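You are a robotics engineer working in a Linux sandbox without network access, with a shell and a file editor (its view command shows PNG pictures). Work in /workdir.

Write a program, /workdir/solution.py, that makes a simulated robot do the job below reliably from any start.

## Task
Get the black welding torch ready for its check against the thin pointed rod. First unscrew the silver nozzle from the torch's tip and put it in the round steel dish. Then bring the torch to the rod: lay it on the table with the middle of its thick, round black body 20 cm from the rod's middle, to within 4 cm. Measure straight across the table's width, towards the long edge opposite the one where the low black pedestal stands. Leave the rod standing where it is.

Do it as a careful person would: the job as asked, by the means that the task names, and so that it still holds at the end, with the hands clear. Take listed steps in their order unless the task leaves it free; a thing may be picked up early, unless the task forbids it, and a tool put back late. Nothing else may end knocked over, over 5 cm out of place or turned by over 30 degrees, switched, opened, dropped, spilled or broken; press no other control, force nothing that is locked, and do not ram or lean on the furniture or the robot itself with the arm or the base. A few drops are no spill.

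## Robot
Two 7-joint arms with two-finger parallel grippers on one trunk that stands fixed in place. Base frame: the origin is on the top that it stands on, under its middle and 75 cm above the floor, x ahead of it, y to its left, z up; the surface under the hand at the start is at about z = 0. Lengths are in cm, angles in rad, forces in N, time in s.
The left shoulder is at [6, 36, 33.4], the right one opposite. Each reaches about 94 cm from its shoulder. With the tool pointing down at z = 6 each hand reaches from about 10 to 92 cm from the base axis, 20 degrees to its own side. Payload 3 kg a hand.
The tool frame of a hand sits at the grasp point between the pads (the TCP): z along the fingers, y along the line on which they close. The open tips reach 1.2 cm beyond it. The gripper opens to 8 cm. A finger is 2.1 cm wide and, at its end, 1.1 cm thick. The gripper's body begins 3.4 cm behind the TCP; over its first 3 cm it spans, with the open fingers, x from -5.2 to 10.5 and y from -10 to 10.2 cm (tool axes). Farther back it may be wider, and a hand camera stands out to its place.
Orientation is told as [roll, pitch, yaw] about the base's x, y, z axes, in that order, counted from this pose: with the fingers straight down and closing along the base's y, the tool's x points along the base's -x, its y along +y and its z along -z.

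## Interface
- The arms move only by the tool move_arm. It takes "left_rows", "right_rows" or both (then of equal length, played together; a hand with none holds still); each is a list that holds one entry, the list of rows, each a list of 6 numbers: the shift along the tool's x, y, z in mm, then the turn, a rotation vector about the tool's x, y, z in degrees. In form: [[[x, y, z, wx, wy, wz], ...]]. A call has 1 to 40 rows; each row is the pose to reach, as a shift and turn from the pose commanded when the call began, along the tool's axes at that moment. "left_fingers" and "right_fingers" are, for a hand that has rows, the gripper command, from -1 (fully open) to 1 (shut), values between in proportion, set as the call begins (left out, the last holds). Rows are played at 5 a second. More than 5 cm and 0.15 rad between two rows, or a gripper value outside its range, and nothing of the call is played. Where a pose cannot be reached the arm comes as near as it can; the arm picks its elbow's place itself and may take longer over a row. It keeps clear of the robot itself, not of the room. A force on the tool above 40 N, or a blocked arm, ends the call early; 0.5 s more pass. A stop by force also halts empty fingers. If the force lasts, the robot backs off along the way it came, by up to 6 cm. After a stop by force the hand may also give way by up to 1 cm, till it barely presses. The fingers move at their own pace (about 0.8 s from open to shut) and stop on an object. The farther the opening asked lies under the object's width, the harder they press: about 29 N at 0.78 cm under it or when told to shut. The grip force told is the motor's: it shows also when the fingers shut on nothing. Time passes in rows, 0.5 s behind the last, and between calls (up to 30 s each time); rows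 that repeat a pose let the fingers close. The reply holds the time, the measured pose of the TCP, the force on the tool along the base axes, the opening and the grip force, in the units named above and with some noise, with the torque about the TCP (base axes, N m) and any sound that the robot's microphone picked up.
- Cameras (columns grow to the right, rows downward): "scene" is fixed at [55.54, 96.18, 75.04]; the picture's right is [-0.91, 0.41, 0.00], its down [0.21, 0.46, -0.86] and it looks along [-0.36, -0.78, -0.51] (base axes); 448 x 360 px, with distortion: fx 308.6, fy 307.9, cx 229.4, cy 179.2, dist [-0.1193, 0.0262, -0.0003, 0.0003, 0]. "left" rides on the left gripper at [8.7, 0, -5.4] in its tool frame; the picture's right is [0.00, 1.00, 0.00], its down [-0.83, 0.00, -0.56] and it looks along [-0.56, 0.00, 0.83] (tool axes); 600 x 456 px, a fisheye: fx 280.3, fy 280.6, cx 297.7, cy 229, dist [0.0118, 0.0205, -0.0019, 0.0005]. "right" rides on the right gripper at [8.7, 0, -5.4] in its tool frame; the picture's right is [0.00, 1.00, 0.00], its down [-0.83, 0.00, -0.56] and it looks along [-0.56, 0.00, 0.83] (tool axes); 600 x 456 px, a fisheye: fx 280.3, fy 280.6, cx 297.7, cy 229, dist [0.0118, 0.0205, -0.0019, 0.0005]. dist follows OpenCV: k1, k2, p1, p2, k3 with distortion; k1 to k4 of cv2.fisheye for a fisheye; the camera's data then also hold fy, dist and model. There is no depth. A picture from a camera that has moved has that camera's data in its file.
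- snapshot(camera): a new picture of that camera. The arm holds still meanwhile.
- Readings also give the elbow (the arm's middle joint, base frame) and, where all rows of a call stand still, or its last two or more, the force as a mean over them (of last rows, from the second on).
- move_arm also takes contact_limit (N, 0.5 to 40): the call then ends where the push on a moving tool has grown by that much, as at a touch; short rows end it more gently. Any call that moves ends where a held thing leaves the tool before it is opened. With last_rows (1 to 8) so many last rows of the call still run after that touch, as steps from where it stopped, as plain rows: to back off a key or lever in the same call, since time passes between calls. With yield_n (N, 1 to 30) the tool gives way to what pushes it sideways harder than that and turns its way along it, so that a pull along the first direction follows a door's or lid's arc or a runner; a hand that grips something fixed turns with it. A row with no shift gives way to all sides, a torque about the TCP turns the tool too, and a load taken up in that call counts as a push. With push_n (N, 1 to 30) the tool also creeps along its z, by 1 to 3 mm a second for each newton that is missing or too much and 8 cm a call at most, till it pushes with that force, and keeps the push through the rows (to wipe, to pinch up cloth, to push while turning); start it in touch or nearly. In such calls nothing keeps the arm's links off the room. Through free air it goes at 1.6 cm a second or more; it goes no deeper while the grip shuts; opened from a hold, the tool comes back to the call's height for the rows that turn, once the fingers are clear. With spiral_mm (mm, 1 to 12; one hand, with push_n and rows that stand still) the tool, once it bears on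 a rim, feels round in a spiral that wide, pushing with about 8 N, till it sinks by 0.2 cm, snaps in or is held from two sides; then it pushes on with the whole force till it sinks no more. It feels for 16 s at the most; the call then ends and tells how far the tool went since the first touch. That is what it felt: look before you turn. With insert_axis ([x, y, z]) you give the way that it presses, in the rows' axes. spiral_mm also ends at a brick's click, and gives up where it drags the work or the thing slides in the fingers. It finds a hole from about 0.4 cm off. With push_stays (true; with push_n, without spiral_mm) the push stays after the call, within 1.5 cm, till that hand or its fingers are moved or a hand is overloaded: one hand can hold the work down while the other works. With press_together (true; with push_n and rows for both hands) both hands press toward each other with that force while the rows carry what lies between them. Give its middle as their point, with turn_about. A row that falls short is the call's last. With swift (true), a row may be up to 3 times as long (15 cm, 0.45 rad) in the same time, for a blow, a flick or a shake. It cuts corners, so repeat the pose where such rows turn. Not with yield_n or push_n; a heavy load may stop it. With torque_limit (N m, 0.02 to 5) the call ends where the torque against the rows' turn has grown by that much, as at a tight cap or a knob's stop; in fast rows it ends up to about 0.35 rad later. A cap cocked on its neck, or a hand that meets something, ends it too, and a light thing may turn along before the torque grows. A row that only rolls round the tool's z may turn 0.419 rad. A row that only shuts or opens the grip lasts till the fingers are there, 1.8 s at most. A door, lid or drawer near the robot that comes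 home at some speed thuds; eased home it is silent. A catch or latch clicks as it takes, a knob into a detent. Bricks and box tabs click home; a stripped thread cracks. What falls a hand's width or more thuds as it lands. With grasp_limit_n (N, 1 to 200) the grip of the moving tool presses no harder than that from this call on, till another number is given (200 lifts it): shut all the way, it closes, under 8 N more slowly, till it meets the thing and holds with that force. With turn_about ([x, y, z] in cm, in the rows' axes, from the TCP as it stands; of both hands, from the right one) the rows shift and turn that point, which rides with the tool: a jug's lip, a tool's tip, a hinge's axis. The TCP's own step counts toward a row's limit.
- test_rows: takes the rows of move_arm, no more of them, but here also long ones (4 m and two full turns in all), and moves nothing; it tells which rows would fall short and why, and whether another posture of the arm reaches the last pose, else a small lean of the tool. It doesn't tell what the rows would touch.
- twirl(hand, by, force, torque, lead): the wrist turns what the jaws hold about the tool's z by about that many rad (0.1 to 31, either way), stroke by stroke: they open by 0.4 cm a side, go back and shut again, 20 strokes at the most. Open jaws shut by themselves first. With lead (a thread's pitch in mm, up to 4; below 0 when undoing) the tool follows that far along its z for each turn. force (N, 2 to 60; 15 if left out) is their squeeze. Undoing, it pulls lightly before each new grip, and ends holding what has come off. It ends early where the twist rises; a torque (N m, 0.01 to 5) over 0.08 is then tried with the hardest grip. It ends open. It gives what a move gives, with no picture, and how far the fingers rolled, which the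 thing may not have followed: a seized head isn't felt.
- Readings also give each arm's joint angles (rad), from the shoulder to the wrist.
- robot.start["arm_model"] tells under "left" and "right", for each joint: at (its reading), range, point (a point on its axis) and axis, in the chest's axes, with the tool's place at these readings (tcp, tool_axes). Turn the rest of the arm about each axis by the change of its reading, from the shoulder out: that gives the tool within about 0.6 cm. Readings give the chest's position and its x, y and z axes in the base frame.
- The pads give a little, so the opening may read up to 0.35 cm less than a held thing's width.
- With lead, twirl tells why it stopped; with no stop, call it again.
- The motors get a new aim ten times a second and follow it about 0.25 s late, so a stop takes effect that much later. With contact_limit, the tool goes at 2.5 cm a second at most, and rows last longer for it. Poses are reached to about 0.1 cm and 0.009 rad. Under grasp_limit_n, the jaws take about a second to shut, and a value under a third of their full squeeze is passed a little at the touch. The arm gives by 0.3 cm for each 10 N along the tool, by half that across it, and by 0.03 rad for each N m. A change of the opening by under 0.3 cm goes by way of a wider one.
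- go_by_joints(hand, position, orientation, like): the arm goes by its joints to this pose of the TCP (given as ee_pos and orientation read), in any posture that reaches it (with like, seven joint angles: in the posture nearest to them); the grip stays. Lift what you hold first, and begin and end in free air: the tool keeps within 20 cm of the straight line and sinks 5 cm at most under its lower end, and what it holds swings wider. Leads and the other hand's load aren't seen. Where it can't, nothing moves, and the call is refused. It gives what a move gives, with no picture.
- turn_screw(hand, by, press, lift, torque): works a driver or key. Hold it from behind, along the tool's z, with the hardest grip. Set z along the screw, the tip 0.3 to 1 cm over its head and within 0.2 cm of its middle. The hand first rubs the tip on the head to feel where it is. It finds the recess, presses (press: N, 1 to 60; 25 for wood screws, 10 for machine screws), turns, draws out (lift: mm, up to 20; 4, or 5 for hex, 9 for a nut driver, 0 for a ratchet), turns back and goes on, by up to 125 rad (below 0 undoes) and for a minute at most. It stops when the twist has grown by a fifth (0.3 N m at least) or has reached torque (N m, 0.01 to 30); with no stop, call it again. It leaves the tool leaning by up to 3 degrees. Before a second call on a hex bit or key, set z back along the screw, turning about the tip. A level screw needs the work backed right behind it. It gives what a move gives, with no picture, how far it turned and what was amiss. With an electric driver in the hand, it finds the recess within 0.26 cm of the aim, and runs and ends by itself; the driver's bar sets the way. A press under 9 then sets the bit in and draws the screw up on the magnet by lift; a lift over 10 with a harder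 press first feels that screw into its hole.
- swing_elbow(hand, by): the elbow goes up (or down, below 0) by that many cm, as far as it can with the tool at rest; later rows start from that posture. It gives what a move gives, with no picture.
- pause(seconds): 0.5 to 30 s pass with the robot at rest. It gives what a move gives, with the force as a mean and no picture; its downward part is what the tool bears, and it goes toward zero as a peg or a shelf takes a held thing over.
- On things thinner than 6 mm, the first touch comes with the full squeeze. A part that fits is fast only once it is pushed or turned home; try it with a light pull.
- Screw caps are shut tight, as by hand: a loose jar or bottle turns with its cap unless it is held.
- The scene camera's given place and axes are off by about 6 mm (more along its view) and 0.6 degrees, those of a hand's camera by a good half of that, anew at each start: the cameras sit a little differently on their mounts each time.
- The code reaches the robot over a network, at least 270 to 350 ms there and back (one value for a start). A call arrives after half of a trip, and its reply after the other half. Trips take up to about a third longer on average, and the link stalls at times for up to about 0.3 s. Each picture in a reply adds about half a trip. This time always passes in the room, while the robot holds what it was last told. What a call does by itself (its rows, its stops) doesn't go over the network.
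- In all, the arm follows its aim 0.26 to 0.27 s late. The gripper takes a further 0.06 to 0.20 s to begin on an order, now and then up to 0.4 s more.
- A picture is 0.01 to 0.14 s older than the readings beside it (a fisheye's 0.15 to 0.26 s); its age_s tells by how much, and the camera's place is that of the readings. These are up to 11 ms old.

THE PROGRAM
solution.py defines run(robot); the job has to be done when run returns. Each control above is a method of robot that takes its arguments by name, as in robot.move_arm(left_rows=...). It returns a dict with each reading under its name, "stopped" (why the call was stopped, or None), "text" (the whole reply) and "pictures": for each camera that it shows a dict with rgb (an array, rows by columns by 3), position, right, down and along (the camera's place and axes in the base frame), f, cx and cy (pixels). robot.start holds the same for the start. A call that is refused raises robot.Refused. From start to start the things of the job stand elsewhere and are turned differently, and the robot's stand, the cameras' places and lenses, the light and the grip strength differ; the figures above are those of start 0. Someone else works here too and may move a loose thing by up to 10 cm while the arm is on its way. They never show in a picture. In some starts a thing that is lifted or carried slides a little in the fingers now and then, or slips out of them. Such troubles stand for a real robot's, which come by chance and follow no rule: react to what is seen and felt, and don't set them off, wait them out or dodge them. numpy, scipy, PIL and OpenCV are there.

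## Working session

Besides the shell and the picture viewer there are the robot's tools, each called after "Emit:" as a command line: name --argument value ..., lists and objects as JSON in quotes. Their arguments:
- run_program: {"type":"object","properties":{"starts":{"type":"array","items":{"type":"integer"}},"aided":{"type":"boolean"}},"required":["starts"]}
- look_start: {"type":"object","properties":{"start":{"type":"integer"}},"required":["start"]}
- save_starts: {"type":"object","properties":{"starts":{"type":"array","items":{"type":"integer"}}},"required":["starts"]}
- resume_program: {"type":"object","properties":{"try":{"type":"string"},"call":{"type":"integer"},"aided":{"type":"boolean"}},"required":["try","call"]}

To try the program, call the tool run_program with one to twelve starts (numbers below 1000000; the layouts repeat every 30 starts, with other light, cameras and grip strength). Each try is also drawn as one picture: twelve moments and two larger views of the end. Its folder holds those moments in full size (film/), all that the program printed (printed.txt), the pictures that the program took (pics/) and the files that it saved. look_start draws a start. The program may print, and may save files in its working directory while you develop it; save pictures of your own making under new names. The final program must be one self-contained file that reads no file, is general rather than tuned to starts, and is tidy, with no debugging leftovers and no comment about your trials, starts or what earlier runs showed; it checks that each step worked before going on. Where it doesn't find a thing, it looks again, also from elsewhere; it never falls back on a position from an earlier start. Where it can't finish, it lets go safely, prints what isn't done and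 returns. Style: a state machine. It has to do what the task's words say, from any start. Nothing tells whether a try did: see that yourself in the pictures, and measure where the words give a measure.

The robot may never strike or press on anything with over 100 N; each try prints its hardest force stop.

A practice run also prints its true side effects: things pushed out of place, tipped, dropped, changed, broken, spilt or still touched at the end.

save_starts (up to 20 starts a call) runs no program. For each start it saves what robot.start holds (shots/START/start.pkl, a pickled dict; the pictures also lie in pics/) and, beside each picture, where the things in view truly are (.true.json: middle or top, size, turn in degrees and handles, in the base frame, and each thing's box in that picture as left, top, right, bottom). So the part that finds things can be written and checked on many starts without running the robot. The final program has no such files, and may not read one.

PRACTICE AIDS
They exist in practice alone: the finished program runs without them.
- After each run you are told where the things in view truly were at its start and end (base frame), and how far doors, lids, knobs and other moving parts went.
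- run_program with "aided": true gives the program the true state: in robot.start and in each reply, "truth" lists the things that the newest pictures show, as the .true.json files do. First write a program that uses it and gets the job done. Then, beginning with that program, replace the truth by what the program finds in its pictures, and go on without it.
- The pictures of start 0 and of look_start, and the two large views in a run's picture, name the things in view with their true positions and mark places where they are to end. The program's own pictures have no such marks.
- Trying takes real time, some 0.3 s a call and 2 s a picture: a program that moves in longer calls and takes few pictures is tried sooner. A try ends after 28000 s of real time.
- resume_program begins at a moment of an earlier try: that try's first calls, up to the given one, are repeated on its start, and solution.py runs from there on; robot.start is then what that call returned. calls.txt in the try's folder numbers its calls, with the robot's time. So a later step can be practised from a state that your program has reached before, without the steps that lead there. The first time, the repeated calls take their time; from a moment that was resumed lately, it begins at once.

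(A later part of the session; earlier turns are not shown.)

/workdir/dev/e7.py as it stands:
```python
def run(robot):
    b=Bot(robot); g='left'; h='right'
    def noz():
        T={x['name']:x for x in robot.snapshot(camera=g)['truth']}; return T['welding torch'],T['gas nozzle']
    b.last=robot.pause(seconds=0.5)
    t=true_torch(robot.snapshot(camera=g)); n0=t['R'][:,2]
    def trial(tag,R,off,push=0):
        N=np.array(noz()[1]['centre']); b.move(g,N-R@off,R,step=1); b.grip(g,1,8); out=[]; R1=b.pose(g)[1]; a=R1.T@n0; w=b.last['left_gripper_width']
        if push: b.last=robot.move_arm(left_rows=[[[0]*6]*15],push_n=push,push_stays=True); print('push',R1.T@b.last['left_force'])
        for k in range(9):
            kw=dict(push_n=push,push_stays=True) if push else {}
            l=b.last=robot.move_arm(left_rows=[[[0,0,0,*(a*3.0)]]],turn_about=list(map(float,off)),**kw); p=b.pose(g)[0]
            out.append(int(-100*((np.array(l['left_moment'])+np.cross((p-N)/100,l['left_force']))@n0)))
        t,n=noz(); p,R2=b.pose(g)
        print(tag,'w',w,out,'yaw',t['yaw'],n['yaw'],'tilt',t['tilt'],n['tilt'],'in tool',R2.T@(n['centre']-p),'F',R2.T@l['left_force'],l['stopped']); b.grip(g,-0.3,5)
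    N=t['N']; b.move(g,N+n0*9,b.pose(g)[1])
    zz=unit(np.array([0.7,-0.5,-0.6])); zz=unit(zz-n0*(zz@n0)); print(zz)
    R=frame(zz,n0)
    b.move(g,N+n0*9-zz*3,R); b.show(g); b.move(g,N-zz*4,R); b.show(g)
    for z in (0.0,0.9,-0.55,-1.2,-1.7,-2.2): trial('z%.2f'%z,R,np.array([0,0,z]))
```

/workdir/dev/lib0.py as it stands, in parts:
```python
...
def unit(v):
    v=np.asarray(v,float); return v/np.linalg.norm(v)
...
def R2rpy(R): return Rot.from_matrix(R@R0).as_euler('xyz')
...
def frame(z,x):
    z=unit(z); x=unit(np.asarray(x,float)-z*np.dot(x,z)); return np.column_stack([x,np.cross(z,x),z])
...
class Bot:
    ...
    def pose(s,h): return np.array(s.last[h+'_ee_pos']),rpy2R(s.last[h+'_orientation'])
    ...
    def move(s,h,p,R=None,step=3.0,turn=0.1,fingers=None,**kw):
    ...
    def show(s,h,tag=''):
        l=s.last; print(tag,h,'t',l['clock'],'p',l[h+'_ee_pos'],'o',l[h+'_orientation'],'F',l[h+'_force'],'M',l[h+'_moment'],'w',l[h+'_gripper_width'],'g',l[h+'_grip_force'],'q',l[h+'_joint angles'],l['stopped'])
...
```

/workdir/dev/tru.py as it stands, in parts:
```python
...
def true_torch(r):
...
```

Emit:
resume_program --try "runs/007_start1" --call 21 --aided true

```text
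start 1: the program ran to its end; ended at 150 s after 89 calls; force stops 0; side effects: torch is still touched; picture: runs/017_start1/film.png
truly, at the start (base frame, cm): welding torch middle [51.9, -21.4, 3.9], turned -19.0 degrees; gas nozzle middle [47.4, -5.9, 1.1], turned -19.0 degrees; steel parts dish middle [48.1, 40.1, 2.1], turned -72.0 degrees; welding table top top [30.0, 15.0, 0.0], turned -90.0 degrees; contact tip middle [50.6, 40.9, 1.7], turned 33.0 degrees; contact tip middle [49.0, 40.4, 1.7], turned 28.0 degrees; contact tip middle [47.3, 39.8, 1.7], turned 23.0 degrees; contact tip middle [45.7, 39.3, 1.7], turned 18.0 degrees
truly, at the end (base frame, cm): welding torch middle [53.3, -26.1, 12.2], turned -19.0 degrees; gas nozzle middle [49.5, -12.9, 21.0], turned -19.0 degrees; steel parts dish middle [48.1, 40.1, 2.1], turned -72.0 degrees; welding table top top [30.0, 15.0, 0.0], turned -90.0 degrees; thin pointed rod middle [34.0, 7.8, 6.9], turned -78.0 degrees
[ 0.9  -0.18 -0.4 ]
short left 1.2 0.911
 left t 42.4 p [51.27, -5.45, 26.33] o [1.152, 0.935, -2.81] F [0.3, 1.0, -0.7] M [0.0, -0.02, 0.0] w 8.03 g 0.0 q [0.524, 0.131, 0.192, 2.309, 2.854, 0.635, 0.757] None
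short left 9.23 0.905
 left t 43.5 p [51.19, -5.56, 26.38] o [1.152, 0.935, -2.803] F [0.1, 0.2, -0.4] M [0.0, 0.0, -0.01] w 8.03 g 0.1 q [0.827, 0.127, -0.106, 2.311, 2.862, 0.641, 0.791] None
short left 9.17 0.903
z0.00 w 0.0 [1, -1, 1, -1, -2, -2, 2, 0, -1] yaw -19.0 -19.0 tilt 59 59 in tool [-6.26  3.25  5.83] F [ 0.78  0.14 -0.61] None
short left 4.33 0.336
z0.90 w 0.02 [-3, -1, 0, -2, -5, 1, 0, 5, 0] yaw -19.0 -19.0 tilt 59 59 in tool [-3.78  1.09  2.37] F [0.12 0.55 0.19] None
short left 4.86 0.437
z-0.55 w 0.0 [-1, -2, -2, 2, -2, 1, -1, -4, 2] yaw -19.0 -19.0 tilt 59 59 in tool [-3.81  1.08  2.43] F [ 0.42 -0.23 -0.44] None
short left 5.12 0.438
z-1.20 w 0.01 [0, -2, 0, -1, -3, 1, -1, -2, -1] yaw -19.0 -19.0 tilt 59 59 in tool [-3.73  0.98  2.38] F [-0.12 -0.1  -0.57] None
short left 5.35 0.438
z-1.70 w 0.0 [0, -1, 3, -1, 1, 1, -1, -2, -4] yaw -19.0 -19.0 tilt 59 59 in tool [-3.76  0.95  2.42] F [-0.21  0.06  0.18] None
short left 5.62 0.438
z-2.20 w 0.01 [-1, 1, -2, -2, 0, 0, 1, 0, 0] yaw -19.0 -19.0 tilt 59 59 in tool [-3.71  0.96  2.4 ] F [-0.84 -0.74  0.59] None
```

```bash
cd /workdir; cat > dev/kin.py <<'E'
class Arm:
    def __init__(s,model,chest=(0,0,33.4)):
        s.at=np.array(model['at']); s.rng=np.array(model['range']); s.pt=np.array(model['point'])+chest
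        s.ax=np.array(model['axis']); s.ax/=np.linalg.norm(s.ax,axis=1)[:,None]
        s.tcp=np.array(model['tcp'])+chest; s.R=Rot.from_matrix(np.array(model['tool_axes']).T).as_matrix()
    def fk(s,q):
        q=np.atleast_2d(q); n=len(q); R=np.tile(np.eye(3),(n,1,1)); t=np.zeros((n,3)); P=[];A=[]
        for j in range(7):
            P.append(R@s.pt[j]+t); A.append(R@s.ax[j])
            Q=Rot.from_rotvec(np.outer(q[:,j]-s.at[j],s.ax[j])).as_matrix()
            t=t+np.einsum('nij,nj->ni',R,s.pt[j]-Q@s.pt[j]); R=R@Q
        return R@s.tcp+t,R@s.R,np.stack(P,1),np.stack(A,1)
    def ik(s,p,R,q,it=60):
        q=np.array(np.atleast_2d(q),float); mid=s.rng.mean(1); half=(s.rng[:,1]-s.rng[:,0])/2
        for k in range(it):
            pp,RR,P,A=s.fk(q)
            e=np.concatenate([(p-pp)/30,Rot.from_matrix(R@RR.transpose(0,2,1)).as_rotvec()],1)
            J=np.concatenate([np.cross(A,(pp[:,None]-P)/30),A],2).transpose(0,2,1)
            Ji=J.transpose(0,2,1)@np.linalg.inv(J@J.transpose(0,2,1)+0.002*np.eye(6))
            u=(q-mid)/half; g=-0.3*u**5*(k<it-10)
            dq=(Ji@(e-(J@g[...,None])[...,0])[...,None])[...,0]+g
            dq*=np.minimum(1,0.4/(np.abs(dq).max(1,keepdims=True)+1e-9))
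            q=np.clip(q+dq,s.rng[:,0]+0.02,s.rng[:,1]-0.02)
        return q,np.linalg.norm(e,axis=1),np.minimum(q-s.rng[:,0],s.rng[:,1]-q).min(1)
E
cat > dev/t1.py <<'E'
exec(open('dev/lib0.py').read()); exec(open('dev/kin.py').read())
s=pickle.load(open('shots/1/start.pkl','rb')); A=Arm(s['arm_model']['left'])
p,R,_,_=A.fk([0.351, 0.475, 0.335, 1.894, 1.126, 0.965, 0.983]); print(p,R2rpy(R[0]))
n0=unit([0.38,0.77,0.52]); N=np.array([49.5,-12.8,21.])
u=unit(np.array([0,0,-1])+n0*n0[2]); v=np.cross(n0,u)
for sg in (1,-1):
  for a in range(-90,91,30):
    z=u*np.cos(np.radians(a))+v*np.sin(np.radians(a)); q,e,m=A.ik(N,frame(z,sg*n0),[0.351, 0.475, 0.335, 1.894, 1.126, 0.965, 0.983]); print(sg,a,z,q,e,m)
E
python3 dev/t1.py
```

```text
[[ 49.52 -13.13  22.02]] [0.01 1.01 1.12]
1 -90 [ 0.9  -0.44 -0.  ] [[-0.48  1.71  1.33  2.29  2.84  1.38 -0.46]] [0.03] [0.02]
1 -60 [ 0.89 -0.15 -0.43] [[-0.3   1.71  1.57  2.34  2.84  1.88 -0.79]] [0.79] [0.02]
1 -30 [ 0.65  0.18 -0.74] [[ 1.43  1.03 -0.65  1.02  2.84 -0.56  2.06]] [0.63] [0.02]
1 0 [ 0.23  0.46 -0.86] [[ 1.    1.06  0.66  0.58  1.98 -0.56  2.06]] [1.83] [0.02]
1 30 [-0.25  0.62 -0.74] [[ 0.96  1.19 -0.15  0.48 -0.1   2.17 -1.05]] [0.01] [0.38]
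1 60 [-0.66  0.62 -0.43] [[ 0.76  1.22  0.17  0.53 -0.02  2.48 -0.79]] [0.29] [0.43]
1 90 [-0.9   0.44 -0.  ] [[ 0.4   1.46  0.85  0.59  0.08  2.63 -0.02]] [0.41] [0.26]
-1 -90 [ 0.9  -0.44 -0.  ] [[ 2.29  1.71 -1.46  1.96  2.84  0.17  0.02]] [0.26] [0.02]
-1 -60 [ 0.89 -0.15 -0.43] [[ 1.91  1.01 -0.89  1.85  1.87 -0.37  0.32]] [0.] [0.21]
-1 -30 [ 0.65  0.18 -0.74] [[ 2.15  1.26 -1.38  1.95  0.78  0.7   1.55]] [0.] [0.47]
-1 0 [ 0.23  0.46 -0.86] [[ 1.85  1.22 -1.36  1.5   0.64  1.4   1.63]] [0.] [0.44]
-1 30 [-0.25  0.62 -0.74] [[ 1.1   1.25 -0.7   0.48  0.34  2.18  1.97]] [0.01] [0.11]
-1 60 [-0.66  0.62 -0.43] [[ 0.8   1.44 -0.02  0.12  0.13  2.65  2.06]] [0.33] [0.02]
-1 90 [-0.9   0.44 -0.  ] [[0.48 1.23 0.53 0.83 0.17 2.56 2.06]] [0.86] [0.02]
```

```bash
cd /workdir; python3 - <<'E'
s=open('dev/e7.py').read()
s=s[:s.index("    N=t['N']; b.move(g,N+n0*9")]+'''    N=t['N']; b.move(g,N+n0*12,b.pose(g)[1])
    zz=unit(np.array([0.45,0.33,-0.82])); zz=unit(zz-n0*(zz@n0))
    R=frame(zz,-n0)
    b.last=robot.go_by_joints(hand=g,position=list(map(float,N+n0*10-zz*6)),orientation=list(map(float,R2rpy(R))),like=[1.85,1.22,-1.36,1.5,0.64,1.2,1.5]); b.show(g)
    b.move(g,N-zz*5,R); b.show(g)
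    for z in (0.0,0.9,-0.55,-1.2,-1.7,-2.2): trial('z%.2f'%z,R,np.array([0,0,z]))
'''
open('dev/e7.py','w').write(s)
E
cat dev/lib0.py dev/tru.py dev/e7.py > solution.py
```

```text
(no output)
```

Emit:
resume_program --try "runs/007_start1" --call 21 --aided true

```text
start 1: the program crashed; ended at 39 s after 4 calls; force stops 0; side effects: torch is still touched; picture: runs/018_start1/film.png
truly, at the start (base frame, cm): welding torch middle [51.9, -21.4, 3.9], turned -19.0 degrees; gas nozzle middle [47.4, -5.9, 1.1], turned -19.0 degrees; steel parts dish middle [48.1, 40.1, 2.1], turned -72.0 degrees; welding table top top [30.0, 15.0, 0.0], turned -90.0 degrees; contact tip middle [50.6, 40.9, 1.7], turned 33.0 degrees; contact tip middle [49.0, 40.4, 1.7], turned 28.0 degrees; contact tip middle [47.3, 39.8, 1.7], turned 23.0 degrees; contact tip middle [45.7, 39.3, 1.7], turned 18.0 degrees
truly, at the end (base frame, cm): welding torch middle [53.4, -26.1, 12.2], turned -19.0 degrees; gas nozzle middle [49.5, -12.8, 21.0], turned -19.0 degrees; steel parts dish middle [48.1, 40.1, 2.1], turned -72.0 degrees; welding table top top [30.0, 15.0, 0.0], turned -90.0 degrees; thin pointed rod middle [34.0, 7.8, 6.9], turned -78.0 degrees
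Traceback (most recent call last):
  File "solution.py", line 95, in run
    b.last=robot.go_by_joints(hand=g,position=list(map(float,N+n0*10-zz*6)),orientation=list(map(float,R2rpy(R))),like=[1.85,1.22,-1.36,1.5,0.64,1.2,1.5]); b.show(g)
           ~~~~~~~~~~~~~~~~~~^^^^^^^^^^^^^^^^^^^^^^^^^^^^^^^^^^^^^^^^^^^^^^^^^^^^^^^^^^^^^^^^^^^^^^^^^^^^^^^^^^^^^^^^^^^^^^^^^^^^^^^^^^^^^^^^^^^^^^^^^^^^^
Refused: it found no way there; nothing moved
```

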